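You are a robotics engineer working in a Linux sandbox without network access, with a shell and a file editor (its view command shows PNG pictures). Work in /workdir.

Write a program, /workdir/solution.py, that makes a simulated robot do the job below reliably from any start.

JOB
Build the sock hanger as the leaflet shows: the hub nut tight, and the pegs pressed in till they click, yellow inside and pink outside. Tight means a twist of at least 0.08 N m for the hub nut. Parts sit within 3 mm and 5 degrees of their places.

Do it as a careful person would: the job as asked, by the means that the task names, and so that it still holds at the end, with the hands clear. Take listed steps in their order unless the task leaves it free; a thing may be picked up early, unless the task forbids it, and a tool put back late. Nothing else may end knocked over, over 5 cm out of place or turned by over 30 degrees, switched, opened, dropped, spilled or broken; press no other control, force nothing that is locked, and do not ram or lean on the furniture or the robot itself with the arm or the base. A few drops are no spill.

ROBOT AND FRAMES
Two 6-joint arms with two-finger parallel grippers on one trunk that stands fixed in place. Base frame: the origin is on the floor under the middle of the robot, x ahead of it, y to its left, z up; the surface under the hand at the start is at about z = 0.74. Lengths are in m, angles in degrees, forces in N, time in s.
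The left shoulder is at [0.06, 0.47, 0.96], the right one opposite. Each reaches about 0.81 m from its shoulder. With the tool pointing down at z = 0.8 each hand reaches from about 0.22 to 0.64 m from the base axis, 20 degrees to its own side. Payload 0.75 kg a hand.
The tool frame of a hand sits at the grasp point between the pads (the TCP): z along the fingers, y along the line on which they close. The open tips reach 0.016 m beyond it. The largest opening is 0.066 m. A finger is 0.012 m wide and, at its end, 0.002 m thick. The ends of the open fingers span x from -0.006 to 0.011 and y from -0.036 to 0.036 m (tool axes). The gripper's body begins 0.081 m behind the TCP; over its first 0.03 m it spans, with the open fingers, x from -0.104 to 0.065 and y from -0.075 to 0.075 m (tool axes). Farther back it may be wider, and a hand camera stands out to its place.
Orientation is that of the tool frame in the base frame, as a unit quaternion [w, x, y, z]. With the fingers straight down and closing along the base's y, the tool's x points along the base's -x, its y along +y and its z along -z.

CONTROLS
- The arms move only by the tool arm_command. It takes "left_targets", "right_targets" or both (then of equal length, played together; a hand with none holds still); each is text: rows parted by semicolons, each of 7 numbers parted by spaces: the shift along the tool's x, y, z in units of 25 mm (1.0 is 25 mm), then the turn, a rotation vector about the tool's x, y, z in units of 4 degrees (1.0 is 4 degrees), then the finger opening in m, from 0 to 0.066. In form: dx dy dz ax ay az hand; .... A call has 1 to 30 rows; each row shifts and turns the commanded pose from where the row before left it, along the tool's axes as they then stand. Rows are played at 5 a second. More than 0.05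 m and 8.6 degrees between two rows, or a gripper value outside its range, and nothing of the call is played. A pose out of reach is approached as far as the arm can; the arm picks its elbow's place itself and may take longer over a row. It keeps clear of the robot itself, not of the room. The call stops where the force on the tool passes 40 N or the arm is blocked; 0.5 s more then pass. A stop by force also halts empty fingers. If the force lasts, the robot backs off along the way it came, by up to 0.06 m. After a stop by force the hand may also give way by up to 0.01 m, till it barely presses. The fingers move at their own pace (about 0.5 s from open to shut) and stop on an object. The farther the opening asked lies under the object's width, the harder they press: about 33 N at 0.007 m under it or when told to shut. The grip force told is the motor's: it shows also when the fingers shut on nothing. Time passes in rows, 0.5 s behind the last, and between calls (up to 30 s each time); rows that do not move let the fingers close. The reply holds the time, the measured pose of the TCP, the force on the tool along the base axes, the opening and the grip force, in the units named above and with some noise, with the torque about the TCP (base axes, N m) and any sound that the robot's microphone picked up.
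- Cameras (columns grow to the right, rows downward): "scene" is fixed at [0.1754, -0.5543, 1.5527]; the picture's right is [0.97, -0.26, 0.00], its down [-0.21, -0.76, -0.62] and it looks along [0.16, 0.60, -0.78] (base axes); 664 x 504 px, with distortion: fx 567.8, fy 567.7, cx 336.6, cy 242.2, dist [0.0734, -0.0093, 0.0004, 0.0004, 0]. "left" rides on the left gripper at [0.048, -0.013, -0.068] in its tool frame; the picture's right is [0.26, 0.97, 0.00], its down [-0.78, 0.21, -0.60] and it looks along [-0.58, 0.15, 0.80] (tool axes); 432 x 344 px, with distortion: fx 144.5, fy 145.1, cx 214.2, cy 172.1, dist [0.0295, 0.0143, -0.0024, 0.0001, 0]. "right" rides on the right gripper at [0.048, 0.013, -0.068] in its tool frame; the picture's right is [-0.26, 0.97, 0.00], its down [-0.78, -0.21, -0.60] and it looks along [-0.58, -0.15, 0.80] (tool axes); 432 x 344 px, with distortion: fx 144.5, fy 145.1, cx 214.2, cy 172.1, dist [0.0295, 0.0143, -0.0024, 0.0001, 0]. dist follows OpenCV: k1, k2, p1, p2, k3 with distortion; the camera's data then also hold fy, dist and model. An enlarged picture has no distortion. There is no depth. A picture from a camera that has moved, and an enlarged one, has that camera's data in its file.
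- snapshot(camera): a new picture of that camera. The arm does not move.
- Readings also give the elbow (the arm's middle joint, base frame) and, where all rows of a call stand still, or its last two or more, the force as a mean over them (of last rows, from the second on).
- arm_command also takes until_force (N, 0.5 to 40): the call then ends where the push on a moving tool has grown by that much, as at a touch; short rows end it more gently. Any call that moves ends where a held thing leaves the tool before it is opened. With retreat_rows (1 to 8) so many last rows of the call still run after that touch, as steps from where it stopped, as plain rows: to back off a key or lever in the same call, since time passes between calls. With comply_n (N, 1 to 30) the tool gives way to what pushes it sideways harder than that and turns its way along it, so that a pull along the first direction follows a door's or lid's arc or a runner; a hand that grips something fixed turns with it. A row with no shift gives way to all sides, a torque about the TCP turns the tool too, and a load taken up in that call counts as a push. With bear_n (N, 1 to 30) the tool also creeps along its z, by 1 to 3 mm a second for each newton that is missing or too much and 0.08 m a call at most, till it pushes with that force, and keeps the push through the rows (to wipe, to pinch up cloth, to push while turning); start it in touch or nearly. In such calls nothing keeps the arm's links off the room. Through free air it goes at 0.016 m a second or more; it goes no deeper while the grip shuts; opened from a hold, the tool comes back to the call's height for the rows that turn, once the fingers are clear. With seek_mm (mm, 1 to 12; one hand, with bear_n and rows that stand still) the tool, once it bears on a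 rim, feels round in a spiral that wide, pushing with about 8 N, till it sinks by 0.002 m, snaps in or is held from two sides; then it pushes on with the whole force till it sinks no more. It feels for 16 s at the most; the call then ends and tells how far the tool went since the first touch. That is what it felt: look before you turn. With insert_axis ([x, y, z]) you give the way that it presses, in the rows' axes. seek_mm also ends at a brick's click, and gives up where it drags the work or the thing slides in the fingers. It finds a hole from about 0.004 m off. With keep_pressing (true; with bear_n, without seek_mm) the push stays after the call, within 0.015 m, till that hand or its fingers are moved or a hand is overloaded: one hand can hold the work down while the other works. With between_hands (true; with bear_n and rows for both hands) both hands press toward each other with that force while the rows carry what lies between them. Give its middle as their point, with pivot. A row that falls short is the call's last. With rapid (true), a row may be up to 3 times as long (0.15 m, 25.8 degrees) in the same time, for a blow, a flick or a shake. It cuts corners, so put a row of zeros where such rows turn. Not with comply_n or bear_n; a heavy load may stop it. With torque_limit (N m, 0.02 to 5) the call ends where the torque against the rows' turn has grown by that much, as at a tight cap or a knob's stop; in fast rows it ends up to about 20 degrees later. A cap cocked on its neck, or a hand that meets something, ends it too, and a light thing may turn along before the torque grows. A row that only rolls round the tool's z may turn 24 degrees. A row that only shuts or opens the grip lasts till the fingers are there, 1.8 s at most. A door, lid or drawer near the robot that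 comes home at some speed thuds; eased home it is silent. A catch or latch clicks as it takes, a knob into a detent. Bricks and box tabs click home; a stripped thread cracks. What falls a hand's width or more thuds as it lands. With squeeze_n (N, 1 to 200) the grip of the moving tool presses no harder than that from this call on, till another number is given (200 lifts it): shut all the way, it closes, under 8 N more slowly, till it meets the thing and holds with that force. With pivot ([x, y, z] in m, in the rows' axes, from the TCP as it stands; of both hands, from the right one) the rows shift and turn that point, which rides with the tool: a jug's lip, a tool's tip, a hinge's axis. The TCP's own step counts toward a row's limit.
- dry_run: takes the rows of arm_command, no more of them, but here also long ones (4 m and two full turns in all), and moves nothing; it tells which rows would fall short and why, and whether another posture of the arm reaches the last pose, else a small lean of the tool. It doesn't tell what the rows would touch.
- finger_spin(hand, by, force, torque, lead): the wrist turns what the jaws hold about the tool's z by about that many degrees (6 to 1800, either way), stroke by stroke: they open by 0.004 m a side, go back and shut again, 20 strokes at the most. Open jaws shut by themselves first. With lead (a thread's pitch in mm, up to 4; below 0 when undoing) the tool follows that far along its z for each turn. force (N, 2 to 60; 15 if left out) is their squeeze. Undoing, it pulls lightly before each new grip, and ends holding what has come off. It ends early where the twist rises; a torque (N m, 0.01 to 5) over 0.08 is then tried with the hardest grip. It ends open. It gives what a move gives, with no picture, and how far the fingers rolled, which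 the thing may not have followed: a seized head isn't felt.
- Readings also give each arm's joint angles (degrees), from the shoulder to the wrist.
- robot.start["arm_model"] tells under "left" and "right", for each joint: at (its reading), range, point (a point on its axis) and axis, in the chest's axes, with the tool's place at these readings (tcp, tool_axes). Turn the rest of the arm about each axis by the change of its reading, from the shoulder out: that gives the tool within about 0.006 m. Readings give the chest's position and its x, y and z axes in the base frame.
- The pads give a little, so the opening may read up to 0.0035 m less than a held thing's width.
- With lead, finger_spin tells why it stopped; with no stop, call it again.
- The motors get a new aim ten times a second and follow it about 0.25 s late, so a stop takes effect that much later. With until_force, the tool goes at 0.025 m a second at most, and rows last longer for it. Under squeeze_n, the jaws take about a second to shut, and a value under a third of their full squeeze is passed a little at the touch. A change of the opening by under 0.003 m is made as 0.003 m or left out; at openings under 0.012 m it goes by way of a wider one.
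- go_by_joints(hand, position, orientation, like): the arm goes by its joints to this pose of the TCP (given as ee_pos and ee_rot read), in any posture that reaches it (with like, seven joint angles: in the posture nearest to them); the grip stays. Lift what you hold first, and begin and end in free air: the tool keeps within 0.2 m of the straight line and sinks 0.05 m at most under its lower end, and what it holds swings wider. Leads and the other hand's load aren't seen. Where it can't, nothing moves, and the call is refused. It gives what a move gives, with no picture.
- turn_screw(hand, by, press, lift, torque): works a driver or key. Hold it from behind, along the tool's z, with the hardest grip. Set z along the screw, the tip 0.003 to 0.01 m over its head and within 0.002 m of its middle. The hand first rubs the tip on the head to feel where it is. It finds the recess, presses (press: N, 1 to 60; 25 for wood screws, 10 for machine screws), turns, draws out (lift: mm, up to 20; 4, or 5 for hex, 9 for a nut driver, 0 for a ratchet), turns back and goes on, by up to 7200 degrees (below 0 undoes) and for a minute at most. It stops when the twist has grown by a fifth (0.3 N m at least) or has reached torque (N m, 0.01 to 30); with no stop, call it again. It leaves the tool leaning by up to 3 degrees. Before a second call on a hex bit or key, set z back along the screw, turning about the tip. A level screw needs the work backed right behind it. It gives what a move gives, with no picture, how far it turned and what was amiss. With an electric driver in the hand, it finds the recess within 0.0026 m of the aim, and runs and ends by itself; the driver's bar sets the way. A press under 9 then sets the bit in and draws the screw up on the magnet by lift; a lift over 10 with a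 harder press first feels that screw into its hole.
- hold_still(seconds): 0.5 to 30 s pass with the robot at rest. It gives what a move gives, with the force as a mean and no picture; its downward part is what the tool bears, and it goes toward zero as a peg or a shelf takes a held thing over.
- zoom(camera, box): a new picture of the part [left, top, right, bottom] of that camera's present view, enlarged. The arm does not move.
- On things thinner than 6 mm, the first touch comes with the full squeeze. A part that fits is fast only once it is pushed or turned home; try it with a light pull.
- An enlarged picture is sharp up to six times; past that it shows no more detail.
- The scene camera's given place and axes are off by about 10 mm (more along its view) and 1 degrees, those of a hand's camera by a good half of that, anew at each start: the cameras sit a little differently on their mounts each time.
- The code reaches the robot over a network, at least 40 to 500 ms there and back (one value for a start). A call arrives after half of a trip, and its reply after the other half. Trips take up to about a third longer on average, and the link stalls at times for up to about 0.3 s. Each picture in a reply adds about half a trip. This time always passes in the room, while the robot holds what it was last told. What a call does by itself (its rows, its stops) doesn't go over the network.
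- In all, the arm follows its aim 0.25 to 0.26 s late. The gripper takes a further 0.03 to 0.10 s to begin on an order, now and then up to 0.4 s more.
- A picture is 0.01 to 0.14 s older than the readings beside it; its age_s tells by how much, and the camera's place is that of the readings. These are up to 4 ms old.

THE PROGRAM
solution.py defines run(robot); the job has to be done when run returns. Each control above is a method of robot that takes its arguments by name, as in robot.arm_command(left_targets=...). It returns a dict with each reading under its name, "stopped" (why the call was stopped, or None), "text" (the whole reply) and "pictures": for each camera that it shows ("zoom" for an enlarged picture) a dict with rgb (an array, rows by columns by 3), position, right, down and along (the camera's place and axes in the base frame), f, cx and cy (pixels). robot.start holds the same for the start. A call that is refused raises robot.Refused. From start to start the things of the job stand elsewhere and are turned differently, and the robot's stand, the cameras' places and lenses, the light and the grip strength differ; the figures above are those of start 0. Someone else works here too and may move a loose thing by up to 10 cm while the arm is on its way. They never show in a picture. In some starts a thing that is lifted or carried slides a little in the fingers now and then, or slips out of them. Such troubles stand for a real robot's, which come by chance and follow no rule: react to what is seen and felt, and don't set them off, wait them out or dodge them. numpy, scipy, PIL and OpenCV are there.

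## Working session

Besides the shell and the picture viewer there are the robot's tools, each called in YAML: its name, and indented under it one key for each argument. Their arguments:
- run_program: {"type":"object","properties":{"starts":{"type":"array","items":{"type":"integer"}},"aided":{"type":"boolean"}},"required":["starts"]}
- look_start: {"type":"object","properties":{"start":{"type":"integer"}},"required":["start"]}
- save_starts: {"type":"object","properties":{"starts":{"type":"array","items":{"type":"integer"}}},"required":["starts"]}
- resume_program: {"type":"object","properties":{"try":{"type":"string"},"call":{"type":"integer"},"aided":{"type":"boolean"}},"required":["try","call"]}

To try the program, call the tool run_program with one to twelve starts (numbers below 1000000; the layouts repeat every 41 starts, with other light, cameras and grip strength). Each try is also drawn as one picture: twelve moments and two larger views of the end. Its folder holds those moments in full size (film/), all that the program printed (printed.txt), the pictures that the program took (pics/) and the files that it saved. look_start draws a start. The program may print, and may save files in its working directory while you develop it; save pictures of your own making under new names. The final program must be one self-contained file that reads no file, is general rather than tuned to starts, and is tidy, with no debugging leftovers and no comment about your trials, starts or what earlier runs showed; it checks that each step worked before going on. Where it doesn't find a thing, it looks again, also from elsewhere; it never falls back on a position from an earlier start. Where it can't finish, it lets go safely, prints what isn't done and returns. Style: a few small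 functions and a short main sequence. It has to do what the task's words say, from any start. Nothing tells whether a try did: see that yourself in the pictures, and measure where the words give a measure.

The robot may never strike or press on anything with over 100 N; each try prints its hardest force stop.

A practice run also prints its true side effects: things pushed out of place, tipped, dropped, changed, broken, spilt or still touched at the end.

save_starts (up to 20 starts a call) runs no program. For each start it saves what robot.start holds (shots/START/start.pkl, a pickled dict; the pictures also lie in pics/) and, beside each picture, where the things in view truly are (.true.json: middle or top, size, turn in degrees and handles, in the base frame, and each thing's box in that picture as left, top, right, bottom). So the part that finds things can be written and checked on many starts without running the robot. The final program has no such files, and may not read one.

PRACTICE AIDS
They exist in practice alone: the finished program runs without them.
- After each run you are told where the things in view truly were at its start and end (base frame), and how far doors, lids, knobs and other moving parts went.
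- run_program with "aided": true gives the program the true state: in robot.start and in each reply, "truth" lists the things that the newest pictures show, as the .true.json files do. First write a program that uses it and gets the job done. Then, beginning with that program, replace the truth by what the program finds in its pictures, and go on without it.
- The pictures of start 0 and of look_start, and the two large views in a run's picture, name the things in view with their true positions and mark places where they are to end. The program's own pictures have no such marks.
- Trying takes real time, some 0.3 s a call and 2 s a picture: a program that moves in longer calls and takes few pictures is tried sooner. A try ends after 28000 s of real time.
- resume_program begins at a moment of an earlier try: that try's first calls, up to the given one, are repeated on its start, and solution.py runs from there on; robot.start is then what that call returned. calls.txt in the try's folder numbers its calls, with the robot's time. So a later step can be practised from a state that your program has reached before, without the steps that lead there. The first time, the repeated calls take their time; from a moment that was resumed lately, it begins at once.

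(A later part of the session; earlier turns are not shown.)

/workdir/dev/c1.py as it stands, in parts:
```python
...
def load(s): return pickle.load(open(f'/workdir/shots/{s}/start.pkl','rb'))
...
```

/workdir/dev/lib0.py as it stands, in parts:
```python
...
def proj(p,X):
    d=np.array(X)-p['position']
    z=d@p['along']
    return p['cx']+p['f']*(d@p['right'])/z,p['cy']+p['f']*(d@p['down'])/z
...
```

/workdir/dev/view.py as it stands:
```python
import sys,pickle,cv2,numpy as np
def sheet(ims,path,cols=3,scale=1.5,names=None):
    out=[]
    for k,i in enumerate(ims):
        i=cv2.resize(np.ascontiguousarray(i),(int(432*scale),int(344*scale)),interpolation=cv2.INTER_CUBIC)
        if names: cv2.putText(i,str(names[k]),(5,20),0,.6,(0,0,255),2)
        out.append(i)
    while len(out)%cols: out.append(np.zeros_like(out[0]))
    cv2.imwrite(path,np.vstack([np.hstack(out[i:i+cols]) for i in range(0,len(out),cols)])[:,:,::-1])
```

run_program:
  starts: [16]
  aided: true

```text
start 16: the program ran to its end; ended at 194 s after 153 calls; force stops 0; side effects: none; picture: runs/007_start16/film.png
truly, at the start (base frame, m): hanger hub middle [0.494, 0.154, 0.755], turned -13.0 degrees; hanger arm middle [0.23, 0.358, 0.748], turned -106.0 degrees; hanger arm middle [0.309, 0.311, 0.748], turned -85.0 degrees; hanger arm middle [0.432, 0.396, 0.748], turned 10.0 degrees; hanger arm middle [0.513, 0.315, 0.748], turned -26.0 degrees; hanger arm middle [0.6, 0.45, 0.748], turned -16.0 degrees; hanger arm middle [0.321, 0.147, 0.748], turned -113.0 degrees; yellow hanger peg middle [0.4, -0.175, 0.783], turned 28.0 degrees; pink hanger peg middle [0.443, -0.256, 0.783], turned 28.0 degrees; yellow hanger peg middle [0.312, -0.222, 0.783], turned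 28.0 degrees; pink hanger peg middle [0.355, -0.303, 0.783], turned 28.0 degrees; yellow hanger peg middle [0.333, -0.263, 0.783], turned 28.0 degrees; pink hanger peg middle [0.334, -0.158, 0.783], turned 28.0 degrees; yellow hanger peg middle [0.378, -0.239, 0.783], turned 28.0 degrees; pink hanger peg middle [0.399, -0.28, 0.783], turned 28.0 degrees; yellow hanger peg middle [0.29, -0.181, 0.783], turned 28.0 degrees
truly, at the end (base frame, m): hanger hub middle [0.494, 0.154, 0.755], turned -13.0 degrees; hanger arm middle [0.309, 0.311, 0.748], turned -85.0 degrees; hanger arm middle [0.513, 0.315, 0.748], turned -26.0 degrees; hanger arm middle [0.6, 0.45, 0.748], turned -16.0 degrees; hanger arm middle [0.321, 0.147, 0.748], turned -113.0 degrees; yellow hanger peg middle [0.4, -0.175, 0.783], turned 28.0 degrees; pink hanger peg middle [0.443, -0.256, 0.783], turned 28.0 degrees; yellow hanger peg middle [0.312, -0.222, 0.783], turned 28.0 degrees; pink hanger peg middle [0.355, -0.303, 0.783], turned 28.0 degrees; yellow hanger peg middle [0.333, -0.263, 0.783], turned 28.0 degrees; pink hanger peg middle [0.334, -0.158, 0.783], turned 28.0 degrees; yellow hanger peg middle [0.378, -0.239, 0.783], turned 28.0 degrees; pink hanger peg middle [0.399, -0.28, 0.783], turned 28.0 degrees; yellow hanger peg middle [0.29, -0.181, 0.783], turned 28.0 degrees; pink hanger peg middle [0.422, -0.215, 0.783], turned 28.0 degrees; yellow hanger peg middle [0.356, -0.198, 0.783], turned 28.0 degrees
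[ 0.3045 -0.0017  0.755 ]
J 0 [ 0.04  0.04  0.01  0.05  0.01  0.01  0.01  0.06  0.05  0.11  0.11  0.01  0.01  0.01  0.01  0.02  0.   -0.01  0.05  0.01  0.06  0.01  0.19  0.02  0.    0.02]
J 3 [ 0.52  0.03  0.03  0.02  0.03  0.    0.13  0.03  0.02  0.06 -0.    0.03  0.28  0.06 -0.01  0.03  0.03  0.    0.    0.02 -0.02  0.03  0.    0.03  0.52  0.03]
J 4 [-0.    0.03  0.36  0.05  0.    0.   -0.01  0.01  0.   -0.    0.    0.68 -0.05 -0.04 -0.03  0.   -0.04  0.    0.   -0.01  0.03 -0.03 -0.11 -0.    0.03 -0.  ]
J 2 [ 0.07  0.26  0.03  0.01  0.02  0.17 -0.01  0.    0.01  0.01  0.   -0.01  0.01  0.04 -0.    0.03  0.02  0.02  0.07  0.02  0.    0.01  0.02  0.02  0.02  0.  ]
peg1 128.7 [0.4455, -0.2543, 0.853] [0.002, 0.907, 0.421, 0.01] F [0.7, -0.7, 3.0] T [-0.11, 0.05, 0.1] gap 0.0661 0.0 [29.3, 24.9, 0.0, 96.0, -0.3, 57.9, 159.7]
peg4 140.8 [0.3545, -0.3024, 0.8518] [-0.002, 0.859, -0.511, 0.002] F [3.8, 2.0, -0.6] T [-0.02, 0.08, -0.05] gap 0.0661 0.0 [29.7, 9.7, 0.0, 120.7, -0.2, 49.3, -88.7]
peg5 146.2 [0.3927, -0.3734, 0.7894] [-0.002, 0.858, -0.514, 0.0] F [0.8, 0.5, 2.8] T [0.0, 0.08, -0.12] gap 0.0661 0.1 [16.1, 19.7, 0.0, 121.3, 0.2, 38.8, -102.2]
peg6 155.1 [0.2836, -0.3403, 0.7995] [0.003, -0.244, 0.97, 0.001] F [0.2, -0.2, 2.1] T [-0.06, 0.07, -0.07] gap 0.0661 0.0 [30.2, 6.7, 0.0, 140.4, -0.1, 32.6, 2.0]
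nut1 165.9 [0.2732, -0.0011, 0.8005] [0.001, 1.0, 0.004, -0.002] F [-1.2, -2.9, 2.4] T [0.02, -0.02, 0.06] gap 0.0661 0.1 [65.5, 43.3, 0.0, 74.0, 0.0, 62.9, -115.0]
nut2 170.1 [0.3928, -0.0014, 0.7691] [0.002, 1.0, 0.0, -0.002] F [-7.0, -8.2, 1.0] T [0.03, 0.06, -0.07] gap 0.0661 0.0 [54.6, 60.0, 0.0, 47.3, 0.0, 73.0, -125.4]
hub1 183.8 [0.5051, 0.1079, 0.7994] [0.001, -0.001, 1.0, 0.001] F [-5.5, 4.5, 1.6] T [0.04, 0.05, -0.07] gap 0.0661 0.1 [39.2, 56.7, 0.0, 48.0, -0.1, 75.3, 39.3]
hub2 188.6 [0.4472, 0.1675, 0.79] [0.001, 0.498, 0.867, 0.0] F [6.0, -5.4, -2.5] T [-0.02, 0.07, 0.06] gap 0.0661 0.1 [38.0, 40.0, 0.0, 82.6, 0.1, 57.3, -21.9]
hub3 192.7 [0.3794, 0.1685, 0.771] [0.001, 0.256, 0.967, -0.002] F [4.5, -3.3, -3.1] T [0.01, 0.03, -0.08] gap 0.0661 0.1 [43.3, 34.3, 0.0, 98.5, 0.2, 47.0, 13.4]
```

```bash
cd /workdir; head -8 runs/007*/printed.txt; cat > dev/v.py <<'E'
exec(open('/workdir/dev/view.py').read())
S=pickle.load(open('/workdir/runs/007_start16/S.pkl','rb'))
n=list(S)
sheet([S[k][1]['rgb'] for k in n],'/workdir/dev/a.png',3,1.3,n)
E
python3 dev/v.py
```

```text
[ 0.3045 -0.0017  0.755 ]
J 0 [ 0.04  0.04  0.01  0.05  0.01  0.01  0.01  0.06  0.05  0.11  0.11  0.01  0.01  0.01  0.01  0.02  0.   -0.01  0.05  0.01  0.06  0.01  0.19  0.02  0.    0.02]
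J 3 [ 0.52  0.03  0.03  0.02  0.03  0.    0.13  0.03  0.02  0.06 -0.    0.03  0.28  0.06 -0.01  0.03  0.03  0.    0.    0.02 -0.02  0.03  0.    0.03  0.52  0.03]
J 4 [-0.    0.03  0.36  0.05  0.    0.   -0.01  0.01  0.   -0.    0.    0.68 -0.05 -0.04 -0.03  0.   -0.04  0.    0.   -0.01  0.03 -0.03 -0.11 -0.    0.03 -0.  ]
J 2 [ 0.07  0.26  0.03  0.01  0.02  0.17 -0.01  0.    0.01  0.01  0.   -0.01  0.01  0.04 -0.    0.03  0.02  0.02  0.07  0.02  0.    0.01  0.02  0.02  0.02  0.  ]
peg1 128.7 [0.4455, -0.2543, 0.853] [0.002, 0.907, 0.421, 0.01] F [0.7, -0.7, 3.0] T [-0.11, 0.05, 0.1] gap 0.0661 0.0 [29.3, 24.9, 0.0, 96.0, -0.3, 57.9, 159.7]
peg4 140.8 [0.3545, -0.3024, 0.8518] [-0.002, 0.859, -0.511, 0.002] F [3.8, 2.0, -0.6] T [-0.02, 0.08, -0.05] gap 0.0661 0.0 [29.7, 9.7, 0.0, 120.7, -0.2, 49.3, -88.7]
peg5 146.2 [0.3927, -0.3734, 0.7894] [-0.002, 0.858, -0.514, 0.0] F [0.8, 0.5, 2.8] T [0.0, 0.08, -0.12] gap 0.0661 0.1 [16.1, 19.7, 0.0, 121.3, 0.2, 38.8, -102.2]
```

View /workdir/dev/a.png

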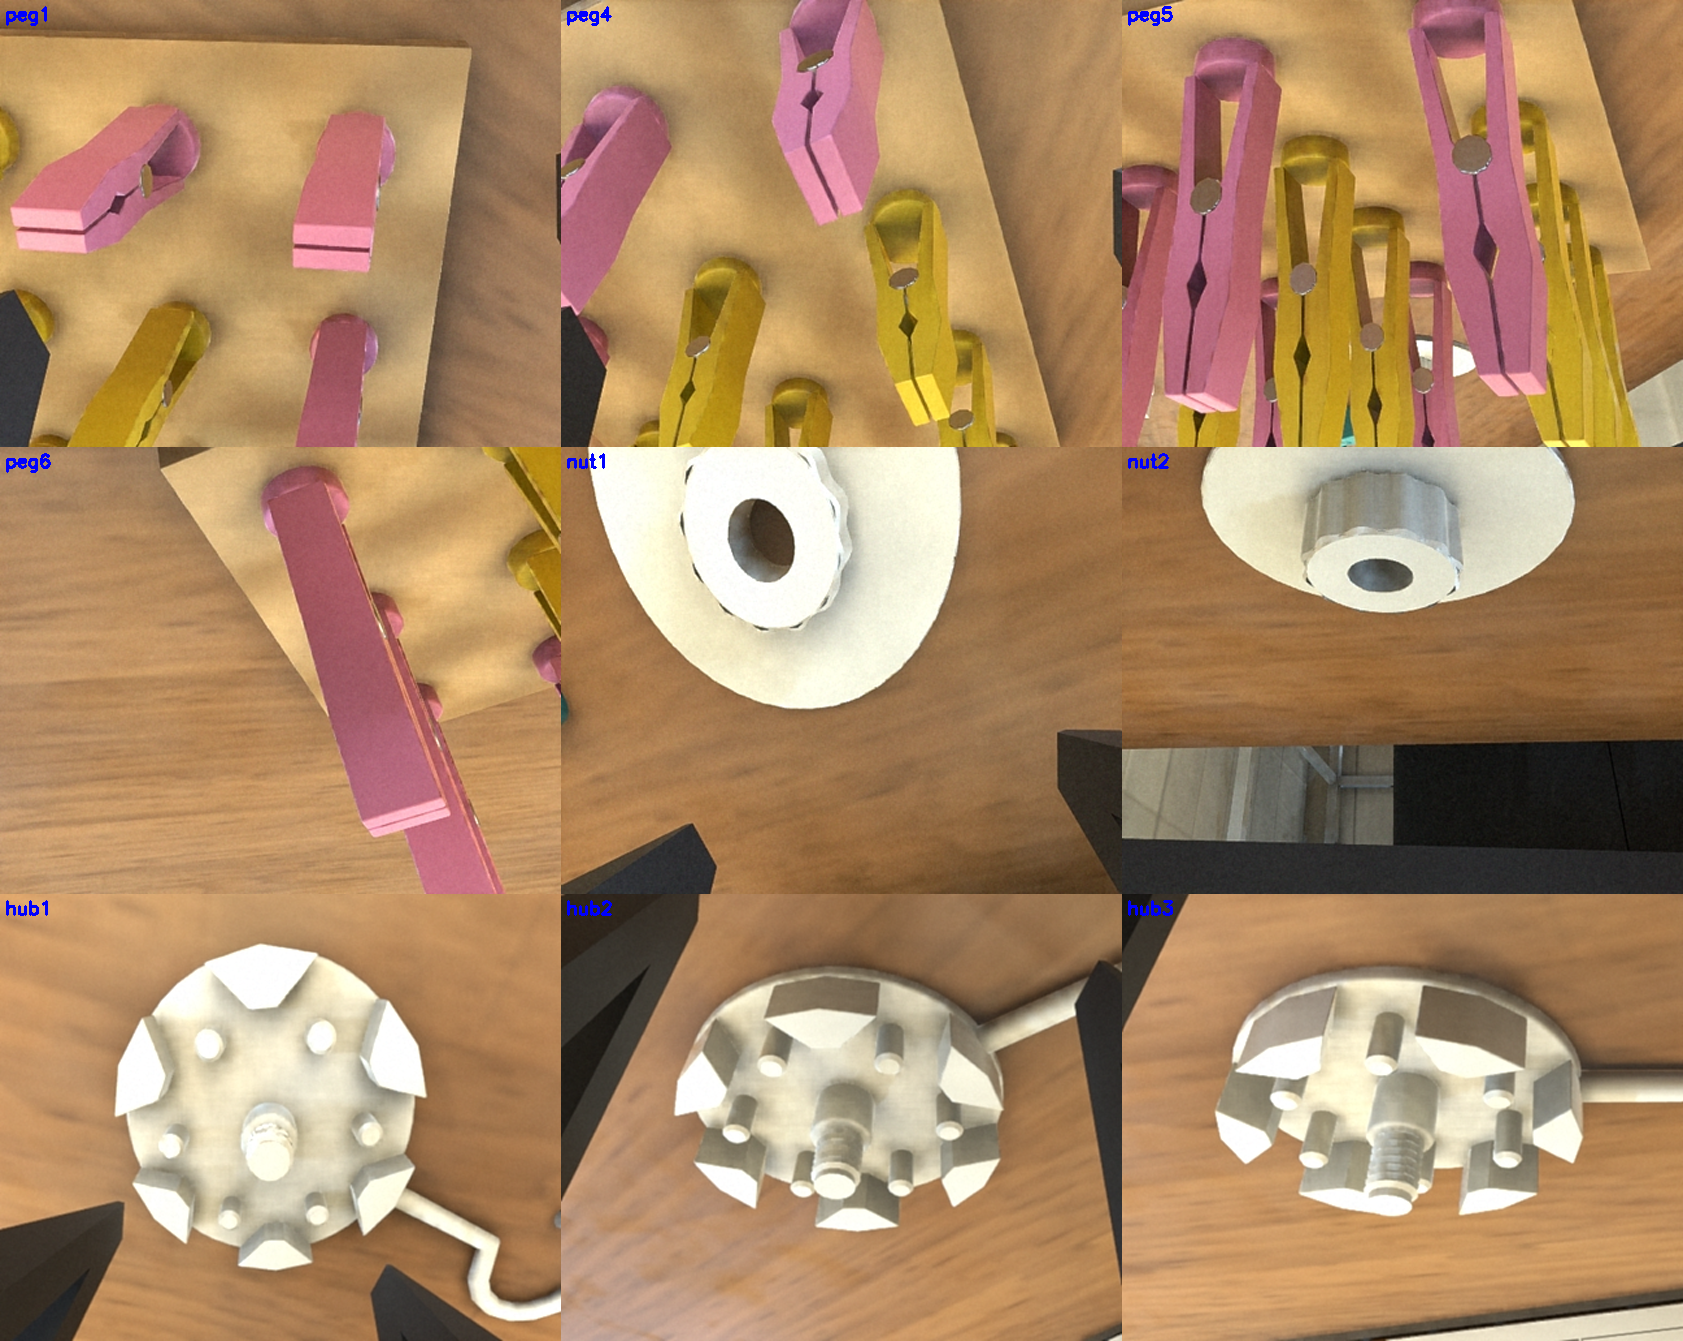

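```bash
cd /workdir; cat > dev/trk.py <<'E'
import numpy as np, cv2, pickle
from scipy.spatial import ConvexHull
from scipy.spatial.transform import Rotation as Rot
np.set_printoptions(precision=4,suppress=True,linewidth=200)
MM=.001
def pose(R=np.eye(3),p=(0,0,0)):
    T=np.eye(4);T[:3,:3]=R;T[:3,3]=p;return T
def rotv(v): return cv2.Rodrigues(np.array(v,float))[0]
def rotz(a): return rotv([0,0,np.radians(a)])
def app(T,P): return np.asarray(P)@T[:3,:3].T+T[:3,3]
inv=np.linalg.inv
def ring(r,z,x=0,y=0,n=24):
    a=np.arange(n)*2*np.pi/n
    return np.c_[x+r*np.cos(a),y+r*np.sin(a),np.full(n,z)]
def cyl(r,z0,z1,x=0,y=0): return np.vstack([ring(r,z0,x,y),ring(r,z1,x,y)])
def prism(poly,z0,z1): return np.array([(x,y,z) for x,y in poly for z in(z0,z1)])
def camT(p): 
    R=Rot.from_matrix(np.c_[p['right'],p['down'],p['along']]).as_matrix()
    return pose(R,p['position'])
class Model:
    """convex solids and flat loops, mm"""
    def __init__(s,solids,loops=(),step=1.5):
        s.planes=[];E=[]
        for k,V in enumerate(solids):
            V=np.array(V,float);H=ConvexHull(V);s.planes.append(np.unique(H.equations.round(5),axis=0))
            for i,(tri,nb) in enumerate(zip(H.simplices,H.neighbors)):
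                for j in range(3):
                    n1,n2=H.equations[i,:3],H.equations[nb[j],:3]
                    if nb[j]>i and n1@n2<.9999: E.append((*V[np.delete(tri,j)],n1,n2,k))
        for L in loops:
            for a,b in zip(L,np.roll(L,1,0)): E.append((a,b,np.array([0,0,1.]),np.array([0,0,1.]),-1))
        rows=[]
        for a,b,n1,n2,k in E:
            l=np.linalg.norm(b-a);n=max(1,int(round(l/step)))
            for t in(np.arange(n)+.5)/n: rows.append([*(a+t*(b-a)),*((b-a)/l),*n1,*n2,k])
        D=np.array(rows);keep=np.ones(len(D),bool)
        for k,pl in enumerate(s.planes):
            keep&=~(((D[:,:3]@pl[:,:3].T+pl[:,3]).max(1)<.05)&(D[:,12]!=k)&(D[:,12]>=0))
        D=D[keep];s.P=D[:,:3]*MM;s.T=D[:,3:6];s.n1=D[:,6:9];s.n2=D[:,9:12];s.k=D[:,12]
        s.crease=((s.n1*s.n2).sum(1)<.8)|(s.k<0)
    def hides(s,P,eye,margin=-.15):
        P=P/MM;d=eye/MM-P;hit=np.zeros(len(P),bool)
        for pl in s.planes:
            h=P@pl[:,:3].T+pl[:,3]-margin;r=d@pl[:,:3].T;t=-h/np.where(np.abs(r)<1e-9,1e-9,r)
            hit|=np.where(r<0,t,0).max(1).clip(0)<np.where(r>=0,t,1).min(1).clip(None,1)
        return hit
    def visible(s,T,others=()):
        eye=inv(T)[:3,3];v=eye-s.P;f1=(v*s.n1).sum(1)>0;f2=(v*s.n2).sum(1)>0
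        i=np.flatnonzero((s.crease&(f1|f2))|(f1!=f2));i=i[~s.hides(s.P[i],eye)]
        for m,To in others: i=i[~m.hides(app(inv(To)@T,s.P[i]),inv(To)[:3,3],.7)]
        return i
def pix(p,X): return np.c_[p['cx']+p['f']*X[:,0]/X[:,2],p['cy']+p['f']*X[:,1]/X[:,2]]
def prep(p):
    if 'im' not in p: p['im']=cv2.GaussianBlur(p['rgb'].astype(np.float32),(0,0),.7)
    return p['im']
def edges(p,X,Tn,reach):
    im=prep(p);u=pix(p,X);t=pix(p,X+Tn*1e-4)-u;t/=np.linalg.norm(t,axis=1)[:,None]+1e-12;n=np.c_[-t[:,1],t[:,0]]
    o=np.arange(-np.ceil(reach)-2,np.ceil(reach)+2.1,.5);prof=0
    for w in(-1,0,1):
        g=(u[:,None]+w*t[:,None]+o[None,:,None]*n[:,None]).astype(np.float32)
        prof=prof+cv2.remap(im,g[...,0],g[...,1],cv2.INTER_LINEAR,borderMode=cv2.BORDER_REPLICATE)/3
    G=np.linalg.norm(prof[:,2:]-prof[:,:-2],axis=2);o=o[2:-2]
    a,c,b=G[:,:-2],G[:,1:-1],G[:,2:];peak=(c>a)&(c>=b)&(c>4)
    sc=np.where(peak,np.sqrt(np.minimum(c,60))*np.exp(-.5*(o/reach)**2*1.5),0);j=sc.argmax(1);r=np.arange(len(u))
    a,c,b=a[r,j],c[r,j],b[r,j];off=o[j]+.25*(a-b)/np.minimum(a-2*c+b,-1e-6)
    H,W=im.shape[:2];ins=(u>2).all(1)&(u[:,0]<W-3)&(u[:,1]<H-3)&(X[:,2]>.01)
    return u,n,np.where(sc[r,j]>0,off,0),np.where(ins&(sc[r,j]>0),np.minimum(c,30)/30,0),ins
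def track(p,m,T,others=(),reaches=(12,8,5,3,2,2),prior=None):
    T=T.copy()
    for reach in reaches:
        i=m.visible(T,others);X=app(T,m.P[i]);u,n,off,w0,ins=edges(p,X,m.T[i]@T[:3,:3].T,reach);tgt=((u*n).sum(1)+off)
        for it in range(4):
            X=app(T,m.P[i]);r=tgt-(pix(p,X)*n).sum(1);w=w0/(1+(r/(reach*.25))**2)**(2 if it else 1)
            g=p['f']/X[:,2:]*np.c_[n,-(n*X[:,:2]).sum(1)/X[:,2]];J=np.c_[g,np.cross(X-T[:3,3],g)]
            A=J.T@(J*w[:,None]);d=np.linalg.solve(A+np.diag([1e6]*3+[1e3]*3)*reach/2,J.T@(w*r))
            T=pose(rotv(d[3:])@T[:3,:3],T[:3,3]+d[:3])
    return T,float(((np.abs(r)<1)&(w0>0)).sum()/max(1,ins.sum()))
def draw(p,items,s=2):
    im=cv2.resize(p['rgb'],None,fx=s,fy=s,interpolation=cv2.INTER_CUBIC)
    for k,(m,T) in enumerate(items):
        X=app(T,m.P[m.visible(T,items[:k]+items[k+1:])])
        for u in pix(p,X[X[:,2]>.01]): cv2.circle(im,tuple(int(round(a*16)) for a in (u+.5)*s-.5),16,[(255,0,0),(0,0,255),(0,200,0)][k%3],-1,cv2.LINE_AA,4)
    return im
def hub_model(td=4,rp=3.3,Rp=28,zp=15,ch=.8,zw=16,Ro=42,xo=40,yo=13,xi=31,yi=4,rpost=8,zpost=16,rt=5.5,zt=31,step=1.5):
    S=[cyl(43,0,td),cyl(rpost,td,zpost),cyl(rt,zpost,zt-1)]
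    for k in range(6):
        S.append(cyl(rp,td,zp-ch,Rp)@rotz(60*k).T)
        S.append(prism([(Ro,0),(xo,yo),(xi,yi),(xi,-yi),(xo,-yo)],td,zw)@rotz(60*k+30).T)
    return Model(S,step=step)
def arm_model(L=110,M=52,r0=9,r1=8,w=5.5,zs=4,xs=20,rh0=4,rh1=4.5,H=16,step=1.5):
    S=[cyl(r0,zs,H),cyl(r1,0,H,M),cyl(r1,0,H,L),prism([(0,w),(0,-w),(xs+1,w),(xs+1,-w)],zs,H),prism([(xs,w),(xs,-w),(L,w),(L,-w)],0,H)]
    return Model(S,[ring(rh0,H),ring(rh1,H,M),ring(rh1,H,L)],step)
E
cat > dev/v.py <<'E'
exec(open('/workdir/dev/view.py').read()); exec(open('/workdir/dev/trk.py').read())
S=pickle.load(open('/workdir/runs/007_start16/S.pkl','rb'));S6=pickle.load(open('/workdir/runs/006_start16/S.pkl','rb'))
m=hub_model();a=arm_model();ims=[]
for n in('hub1','hub2','hub3'):
    p=S[n][1];T=inv(camT(p))@pose(rotz(-13+90+30),[.4833,.1077,.74])
    # shift by white centroid
    c=p['rgb'].astype(float);mk=((c[...,2]/c[...,0])>.8)&(c[...,0]>110);mk=cv2.morphologyEx(mk.astype(np.uint8),cv2.MORPH_OPEN,np.ones((41,41),np.uint8))
    v,u=np.nonzero(mk);X=app(T,[[0,0,.008]])[0];T[:3,3]+=np.array([(u.mean()-p['cx'])/p['f'],(v.mean()-p['cy'])/p['f'],1])*X[2]-X
    T,q=track(p,m,T,reaches=(30,20,20,12,12,8,8,5,3,2,2));print(n,q,(camT(p)@T)[:3,2:].T);ims.append(draw(p,[(m,T)],1.5));pickle.dump((p,T),open(f'/workdir/dev/{n}.pkl','wb'))
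for n in('arm1','arm2','arm3'):
    p=S6[n][1];T=inv(camT(p))@pose(rotz(-85),np.array([.309,.311,.74])-rotz(-85)[:,0]*.0545)
    c=p['rgb'].astype(float);mk=(c[...,1]>c[...,0]*1.3).astype(np.uint8);_,lab,st,ce=cv2.connectedComponentsWithStats(mk);k=1+np.argmin(np.linalg.norm(ce[1:]-[216,172],axis=1))
    u=pix(p,app(T,a.P)).mean(0);T[:2,3]+=(ce[k]-u)/p['f']*T[2,3]
    T,q=track(p,a,T,reaches=(30,20,20,12,12,8,8,5,3,2,2));print(n,q,(camT(p)@T)[:3,2:].T);ims.append(draw(p,[(a,T)],1.5));pickle.dump((p,T),open(f'/workdir/dev/{n}.pkl','wb'))
sheet(ims,'/workdir/dev/a.png',3,1.5)
E
time python3 dev/v.py
```

```text
hub1 0.19187675070028012 [[-0.2447  0.1267  0.9613]
 [ 0.4805  0.1054  0.7393]]
hub2 0.20211515863689777 [[-0.1187 -0.0719  0.9903]
 [ 0.4755  0.1097  0.7354]]
hub3 0.22014925373134328 [[-0.0254 -0.0552  0.9982]
 [ 0.4827  0.0996  0.7392]]
arm1 0.6264044943820225 [[-0.037  -0.0611  0.9974]
 [ 0.3038  0.3635  0.7497]]
arm2 0.5853658536585366 [[ 0.4505 -0.0032  0.8928]
 [ 0.287   0.3599  0.7373]]
arm3 0.7050561797752809 [[0.0221 0.0095 0.9997]
 [0.2914 0.362  0.7347]]
real	0m1.359s
user	0m1.057s
sys	0m0.189s
```

View /workdir/dev/a.png

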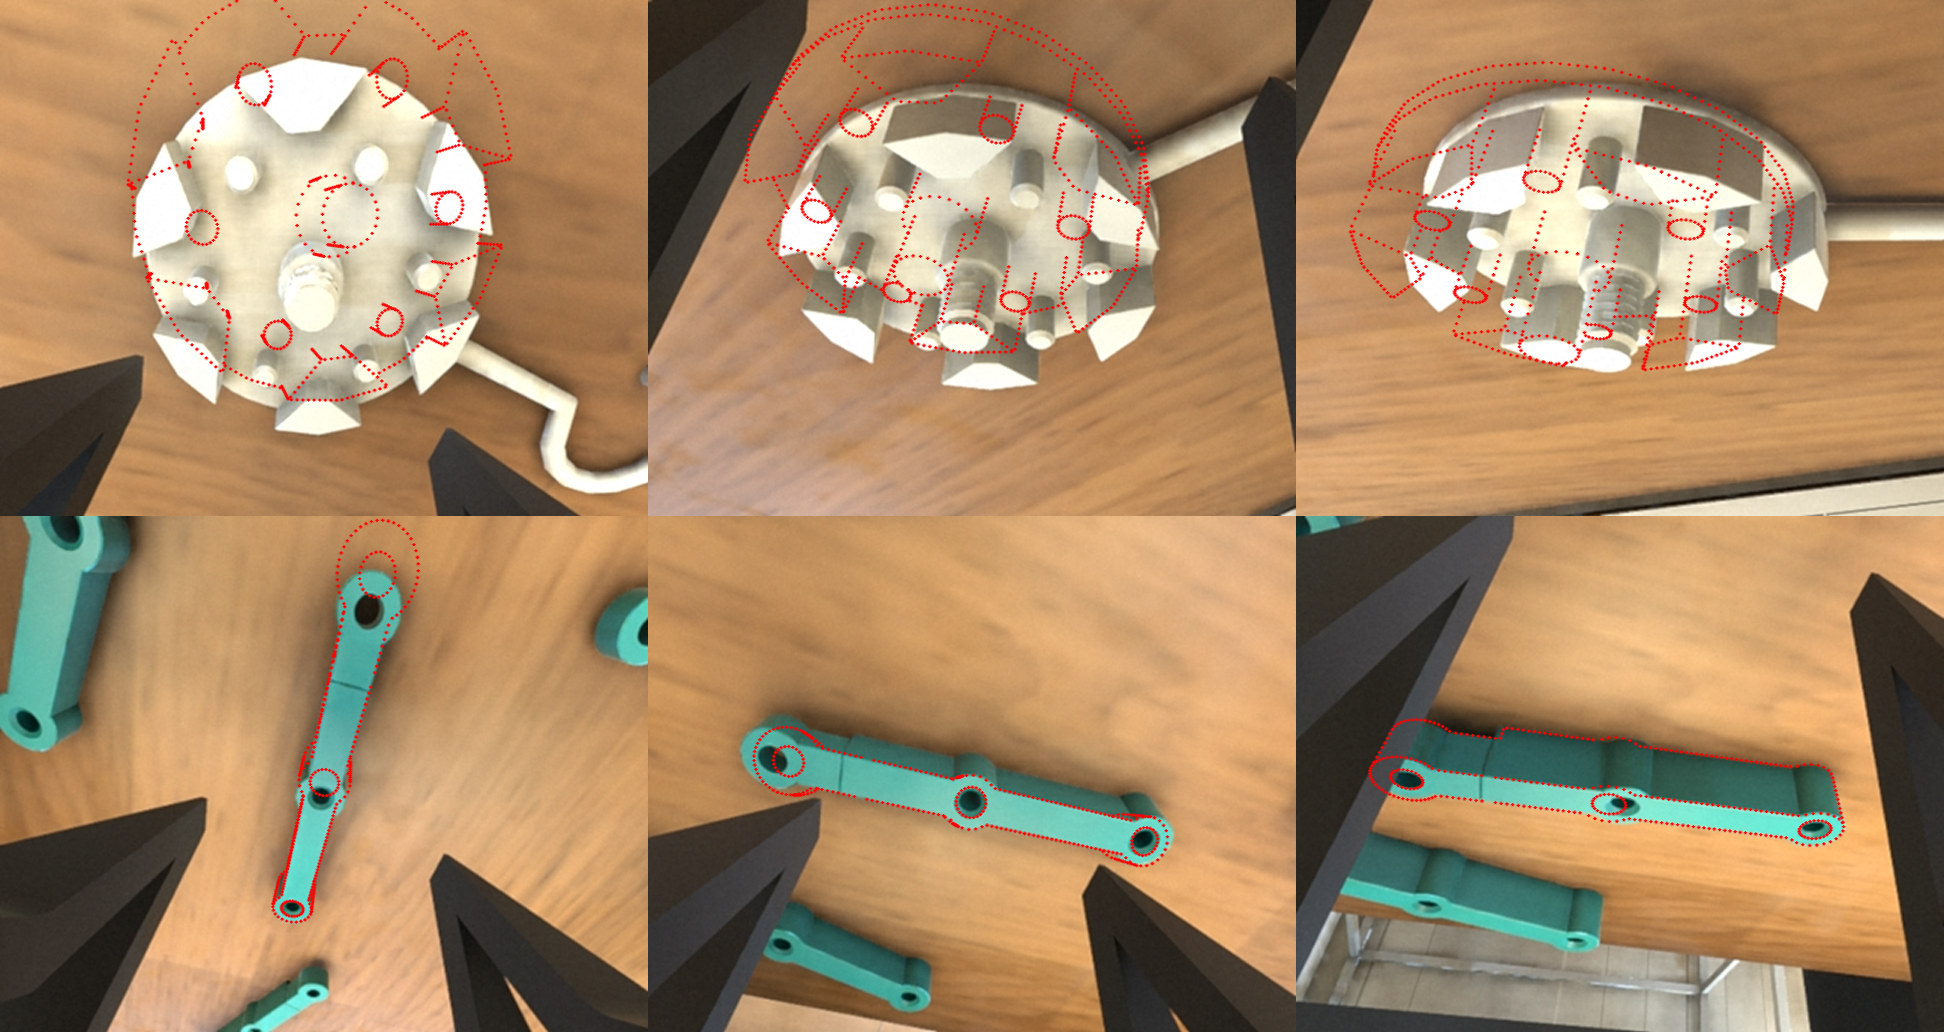

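```bash
cd /workdir; cat >> dev/trk.py <<'E'
from scipy.optimize import least_squares
def seed(p,T,P,U,w=3):
    def mk(x): return pose(rotv(x[3:])@T[:3,:3],T[:3,3]+x[:3])
    r=least_squares(lambda x:np.r_[(pix(p,app(mk(x),np.array(P)*MM))-U).ravel(),w*x[3:]*10],np.zeros(6));return mk(r.x),np.abs(r.fun).max()
def fitdims(make,par,views,free,rounds=(5,4,3,3,2,2,2,1.5)):
    """views: list of [pic,T]"""
    from scipy.spatial import cKDTree
    par=dict(par)
    for reach in rounds:
        m=make(**par,step=1.);dm=[make(**{**par,k:par[k]+.02},step=.25) for k in free];rows=[];rs=[];ws=[]
        D=[]
        for q in dm:
            tr=cKDTree(np.c_[q.P/MM,np.abs(q.T)*2]);j=tr.query(np.c_[m.P/MM,np.abs(m.T)*2])[1];d=q.P[j]-m.P;d-=(d*q.T[j]).sum(1)[:,None]*q.T[j]
            d[np.linalg.norm(d,axis=1)>.06*MM]=0;D.append(d/.02)
        for v,(p,T) in enumerate(views):
            i=m.visible(T);X=app(T,m.P[i]);u,n,off,w0,ins=edges(p,X,m.T[i]@T[:3,:3].T,reach)
            dark=cv2.dilate((prep(p).max(2)<85).astype(np.uint8)*cv2.morphologyEx((prep(p).max(2)<85).astype(np.uint8),cv2.MORPH_OPEN,np.ones((15,15),np.uint8)),np.ones((5,5),np.uint8)) if make.__name__!='finger_model' else np.zeros(p['rgb'].shape[:2])
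            uu=np.clip(u.round().astype(int),0,[p['rgb'].shape[1]-1,p['rgb'].shape[0]-1])
            if make.__name__ in('hub_model','nut_model'): w0=w0*(1-dark[uu[:,1],uu[:,0]])
            g=p['f']/X[:,2:]*np.c_[n,-(n*X[:,:2]).sum(1)/X[:,2]];J=np.zeros((len(i),len(free)+6*len(views)))
            for k,d in enumerate(D): J[:,k]=(g*(d[i]@T[:3,:3].T)).sum(1)
            J[:,len(free)+6*v:len(free)+6*v+6]=np.c_[g*MM,np.cross(X-T[:3,3],g)*.01];rows.append(J);rs.append(off);ws.append(w0)
        J=np.vstack(rows);r=np.concatenate(rs);w0=np.concatenate(ws);d=np.zeros(J.shape[1])
        for it in range(8):
            e=r-J@d;w=w0/(1+(e/(reach*.3))**2)**(2 if it>2 else 1);d=np.linalg.solve(J.T@(J*w[:,None])+np.eye(len(d))*1.,J.T@(w*r))
        for k,n_ in enumerate(free): par[n_]+=d[k]
        for v,vw in enumerate(views):
            x=d[len(free)+6*v:][:6];vw[1]=pose(rotv(x[3:]*.01)@vw[1][:3,:3],vw[1][:3,3]+x[:3]*MM)
    print({k:round(float(v),2) for k,v in par.items()},'inl',(np.abs(e)<.7)[w0>0].mean().round(2),np.median(np.abs(e)[w0>0]).round(2))
    return par
E
cat > dev/v.py <<'E'
exec(open('/workdir/dev/view.py').read()); exec(open('/workdir/dev/trk.py').read())
S=pickle.load(open('/workdir/runs/007_start16/S.pkl','rb'));S6=pickle.load(open('/workdir/runs/006_start16/S.pkl','rb'))
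pts={'hub1':(0,[(241,173),(371,163),(428,275),(365,370),(264,375),(198,291),(312,308)]),'hub2':(648,[(893,197),(1027,193),(1098,274),(1041,336),(928,339),(850,276),(965,337)]),'hub3':(1296,[(1602,198),(1731,234),(1741,303),None,(1518,303),(1485,237),(1603,358)])}
V=[];ims=[]
for n,(o,U) in pts.items():
    p=S[n][1];best=None
    for k in range(6):
        T=inv(camT(p))@pose(rotz(47+60*k),[.4833,.1077,.74]);P=[rotz(-60*j)@[26,0,15] for j in range(6)]+[[0,0,32]]
        T,e=seed(p,T,[a for a,b in zip(P,U) if b],(np.array([b for b in U if b])-[o,0]+.5)/1.5-.5)
        if best is None or e<best[0]: best=(e,T)
    print(best[0]);V.append([p,best[1]])
par=dict(td=4,rp=3.3,Rp=26,zp=15,ch=.8,zw=16,Ro=42,xo=40,yo=13,xi=31,yi=4,rpost=8,zpost=16,rt=5.5,zt=31)
par=fitdims(hub_model,par,V,[k for k in par if k!='ch'],(8,8,6,6,5,5,4,4,3,3,2,2,2,1.5))
m=hub_model(**par)
for p,T in V: ims.append(draw(p,[(m,T)],1.5));print((camT(p)@T)[:3,2:].T)
pickle.dump(V,open('/workdir/dev/Vhub.pkl','wb'))
pts={'arm1':(0,[(369,609),(321,797),(292,907)]),'arm2':(648,[(771,759),(971,802),(1144,840)]),'arm3':(1296,[(1407,780),(1622,804),(1814,826)])}
V=[]
for n,(o,U) in pts.items():
    p=S6[n][1];T=inv(camT(p))@pose(rotz(-85),np.array([.309,.311,.74])-rotz(-85)[:,0]*.0545)
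    T,e=seed(p,T,[(0,0,16),(55,0,16),(110,0,16)],(np.array(U)-[o,516]+.5)/1.5-.5);print(e);V.append([p,T])
par=dict(L=110,M=55,r0=9,r1=8,w=5.5,zs=4,xs=20,rh0=4,rh1=4.5,H=16)
par=fitdims(arm_model,par,V,[k for k in par if k!='L']);m=arm_model(**par)
for p,T in V: ims.append(draw(p,[(m,T)],1.5));print((camT(p)@T)[:3,2:].T)
pickle.dump(V,open('/workdir/dev/Varm.pkl','wb'))
sheet(ims,'/workdir/dev/a.png',3,1.5)
E
time python3 dev/v.py
```

```text
1.1574164378907597
2.876422774648802
4.3676877464394295
{'td': 2.86, 'rp': 3.51, 'Rp': 27.88, 'zp': 14.52, 'ch': 0.8, 'zw': 15.58, 'Ro': 42.85, 'xo': 40.34, 'yo': 12.64, 'xi': 31.21, 'yi': 3.23, 'rpost': 7.88, 'zpost': 15.76, 'rt': 5.91, 'zt': 30.33} inl 0.81 0.27
[[-0.0068 -0.0161  0.9998]
 [ 0.4931  0.1076  0.7371]]
[[-0.0101 -0.0232  0.9997]
 [ 0.4899  0.1006  0.7362]]
[[-0.0082 -0.0157  0.9998]
 [ 0.4924  0.1047  0.7372]]
0.4740858179363302
0.7055669335957166
0.91584140810899
{'L': 110.0, 'M': 55.11, 'r0': 8.41, 'r1': 8.66, 'w': 5.85, 'zs': 4.04, 'xs': 18.5, 'rh0': 3.8, 'rh1': 4.71, 'H': 15.42} inl 0.88 0.14
[[-0.0291 -0.0246  0.9993]
 [ 0.3059  0.356   0.7383]]
[[-0.0222 -0.01    0.9997]
 [ 0.2944  0.3637  0.7375]]
[[-0.0109 -0.0205  0.9997]
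 [ 0.2943  0.3622  0.7369]]
real	0m42.365s
user	1m9.264s
sys	0m0.847s
```

View /workdir/dev/a.png

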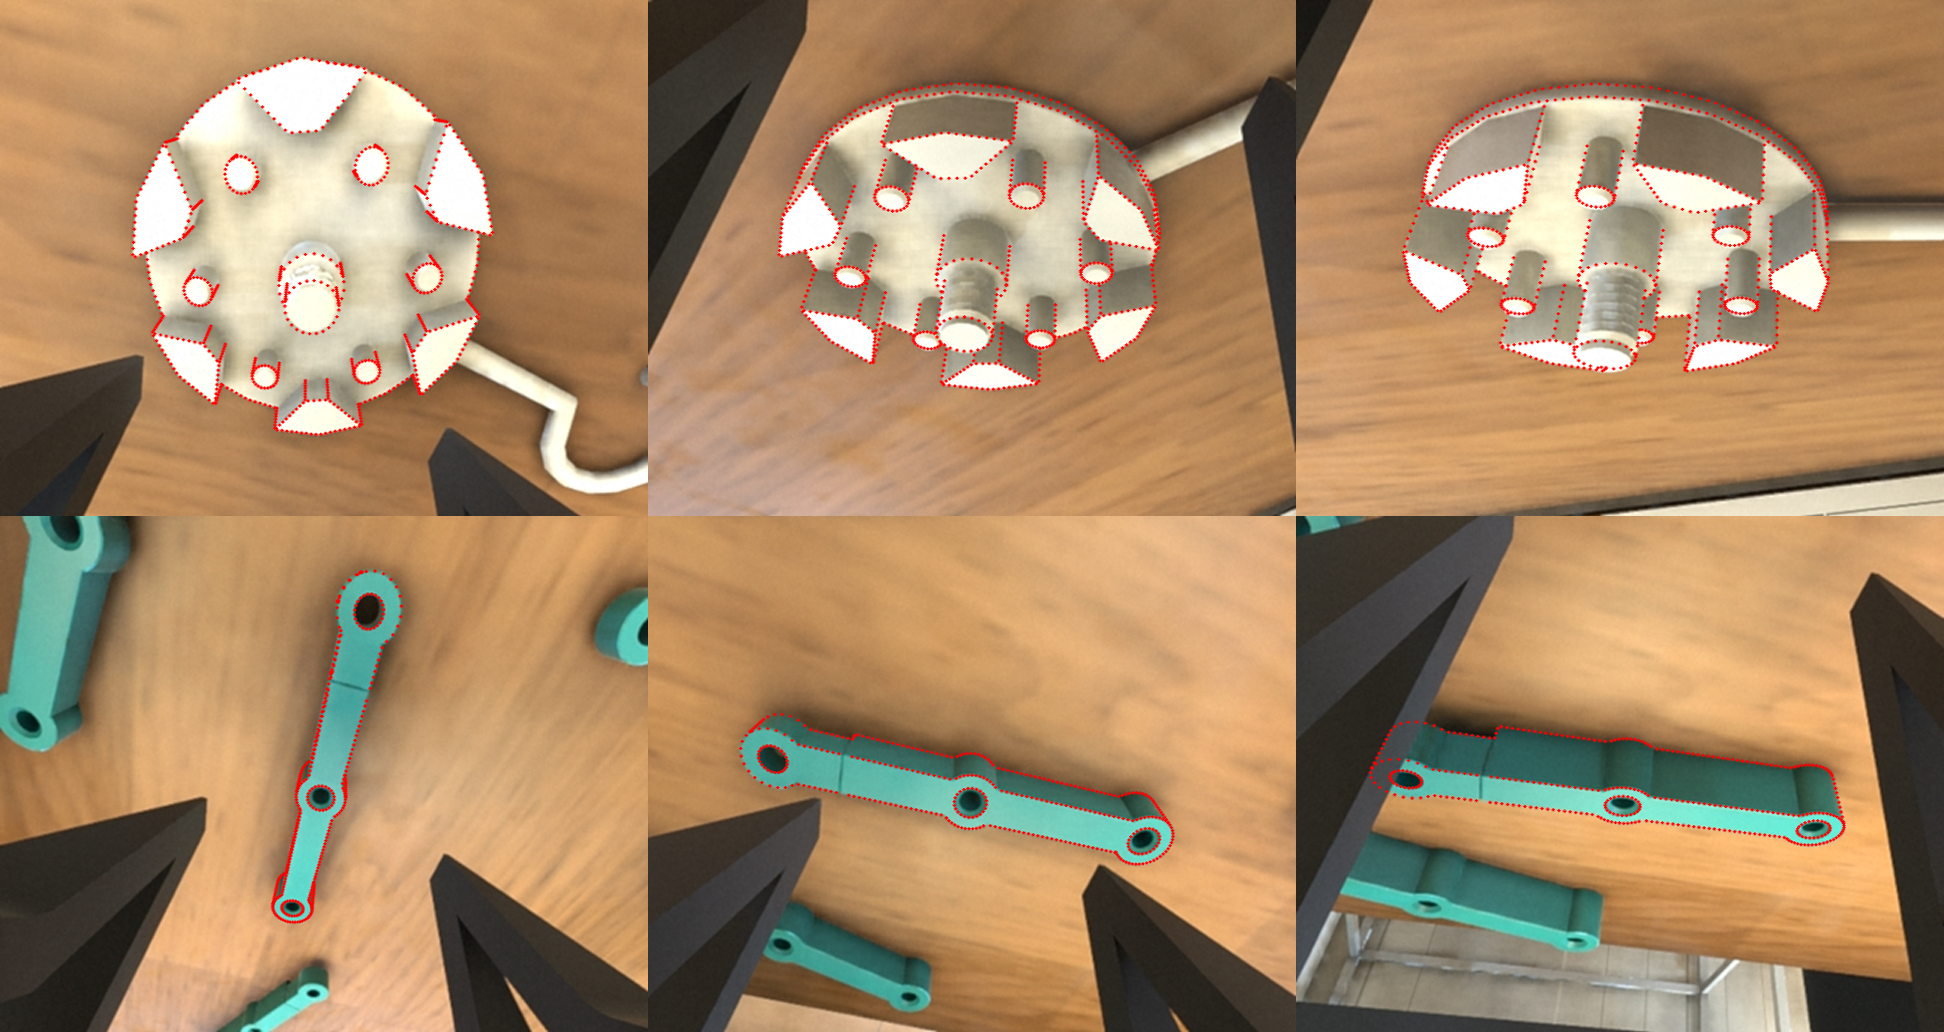

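```bash
cd /workdir; cat >> dev/trk.py <<'E'
def peg_model(w=6,hc=4,x0=8,z1=30,x1=6,z2=46,x2=7.5,x3=4,H=64,step=1.5):
    pr=[(hc,x0),(z1,x1),(z2,x2),(H,x3)]
    S=[cyl(9,0,hc)]+[[(sx*x,sy*w,z) for z,x in pr[k:k+2] for sx in(1,-1) for sy in(1,-1)] for k in range(3)]
    return Model(S,step=step)
def nut_model(R=36,t=3,r=14,H=18,rh=6,step=1.5):
    return Model([np.vstack([ring(R,0,n=40),ring(R,t,n=40)]),cyl(r,t,H)],[ring(rh,H)],step)
def finger_model(xf=8,xb=-3,t=2,sf=.3,sb=.3,so=.3,zt=16,step=1.5):
    S=[]
    for s in(1,-1):
        S.append([(x,s*(33+y),zt-d) for d in(0,25) for x in(xf+sf*d,xb-sb*d) for y in(0,t+so*d)])
    return Model(S,step=step)
E
cat > dev/v.py <<'E'
exec(open('/workdir/dev/view.py').read()); exec(open('/workdir/dev/trk.py').read())
S=pickle.load(open('/workdir/runs/007_start16/S.pkl','rb'));S6=pickle.load(open('/workdir/runs/006_start16/S.pkl','rb'))
ims=[];V=[]
# (name, sheet offset, centre, top-face centre px, collar-top centre px, extra)
pts=[('peg1',(0,0),(.443,-.256),(332,248),(360,142)),('peg1',(0,0),(.399,-.28),(48,230),(160,143)),('peg4',(561,0),(.355,-.303),(836,203),(822,18)),('peg5',(1122,0),(.399,-.28),(1202,403),(1234,72)),('peg5',(1122,0),(.355,-.303),(1514,383),(1458,15)),('peg6',(0,447),(.355,-.303),(406,817),(306,513)),('peg4',(561,0),(.333,-.263),(922,400),(903,232))]
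sc=561/432
for n,o,c,a,b in pts:
    p=S[n][1];T=inv(camT(p))@pose(rotz(28),[*c,.756]);U=(np.array([a,b])-o+.5)/sc-.5
    def mk(x): return pose(rotv(x[3:])@T[:3,:3],T[:3,3]+x[:3])
    r=least_squares(lambda x:np.r_[(pix(p,app(mk(x),np.array([(0,0,64),(0,0,4)])*MM))-U).ravel(),100*x[3:],x[:3]*200],np.zeros(6));V.append([p,mk(r.x)]);print(r.x)
par=dict(w=6,hc=4,x0=8,z1=30,x1=6,z2=46,x2=7.5,x3=4,H=64)
par=fitdims(peg_model,par,V,[k for k in par],(8,6,6,5,5,4,4,3,3,2,2,2,1.5));m=peg_model(**par)
for p,T in V: print((camT(p)@T)[:3,2:].T.ravel())
for n in('peg1','peg4','peg5','peg6'): ims.append(draw(S[n][1],[(m,T) for p,T in V if p is S[n][1]],1.5))
pickle.dump(V,open('/workdir/dev/Vpeg.pkl','wb'))
V=[]
for n,o,a in(('nut1',(561,447),(761,540)),('nut2',(1122,447),(1381,575))):
    p=S[n][1];T=inv(camT(p))@pose(rotz(0),[.31,0,.74]);X=app(T,[[0,0,.018]])[0];u=(np.array(a)-o+.5)/sc-.5
    T[:3,3]+=np.array([(u[0]-p['cx'])/p['f'],(u[1]-p['cy'])/p['f'],1])*X[2]-X;V.append([p,T])
par=dict(R=36,t=3,r=14,H=18,rh=6)
par=fitdims(nut_model,par,V,['R','t','r','H'],(25,20,15,12,10,8,6,6,5,5,4,4,3,3,2,2,2,1.5));m=nut_model(**par)
for p,T in V: ims.append(draw(p,[(m,T)],1.5));print((camT(p)@T)[:3,2:].T.ravel())
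sheet(ims,'/workdir/dev/a.png',3,1.5)
E
time python3 dev/v.py
```

```text
[ 0.0161 -0.0042 -0.0084 -0.0032  0.0997  0.0714]
[-0.0213 -0.0417 -0.0454 -0.0639  0.0674  0.0478]
[-0.0029  0.0036 -0.067   0.0568 -0.0308 -0.0232]
[ 0.016  -0.0124 -0.0045  0.0001  0.0113  0.0085]
[ 0.011  -0.0177 -0.0146  0.0156  0.0416  0.0311]
[ 0.0079 -0.0094 -0.0074 -0.0215 -0.0583 -0.0439]
[ 0.0009 -0.0184 -0.0346  0.0254  0.0111  0.0081]
{'w': 6.23, 'hc': 5.51, 'x0': 8.31, 'z1': 34.14, 'x1': 5.59, 'z2': 50.87, 'x2': 6.02, 'x3': 3.66, 'H': 62.7} inl 0.64 0.42
[-0.0659  0.1432  0.9875  0.4572 -0.2672  0.7577]
[-0.0175  0.1313  0.9912  0.4321 -0.2293  0.7583]
[-0.0942  0.0276  0.9952  0.3679 -0.337   0.8098]
[ 0.0121  0.0843  0.9964  0.3859 -0.2959  0.7521]
[ 0.0189  0.0562  0.9982  0.3537 -0.3338  0.7607]
[-0.0081  0.1124  0.9936  0.3401 -0.3001  0.7574]
[-0.0022  0.0669  0.9978  0.3386 -0.2954  0.7653]
{'R': 35.9, 't': 5.62, 'r': 13.61, 'H': 19.2, 'rh': 6.0} inl 0.89 0.17
[-0.1323  0.1134  0.9847  0.3301  0.0032  0.7461]
[-0.1133  0.142   0.9834  0.3321 -0.0046  0.7312]
real	0m8.177s
user	0m12.679s
sys	0m0.115s
```

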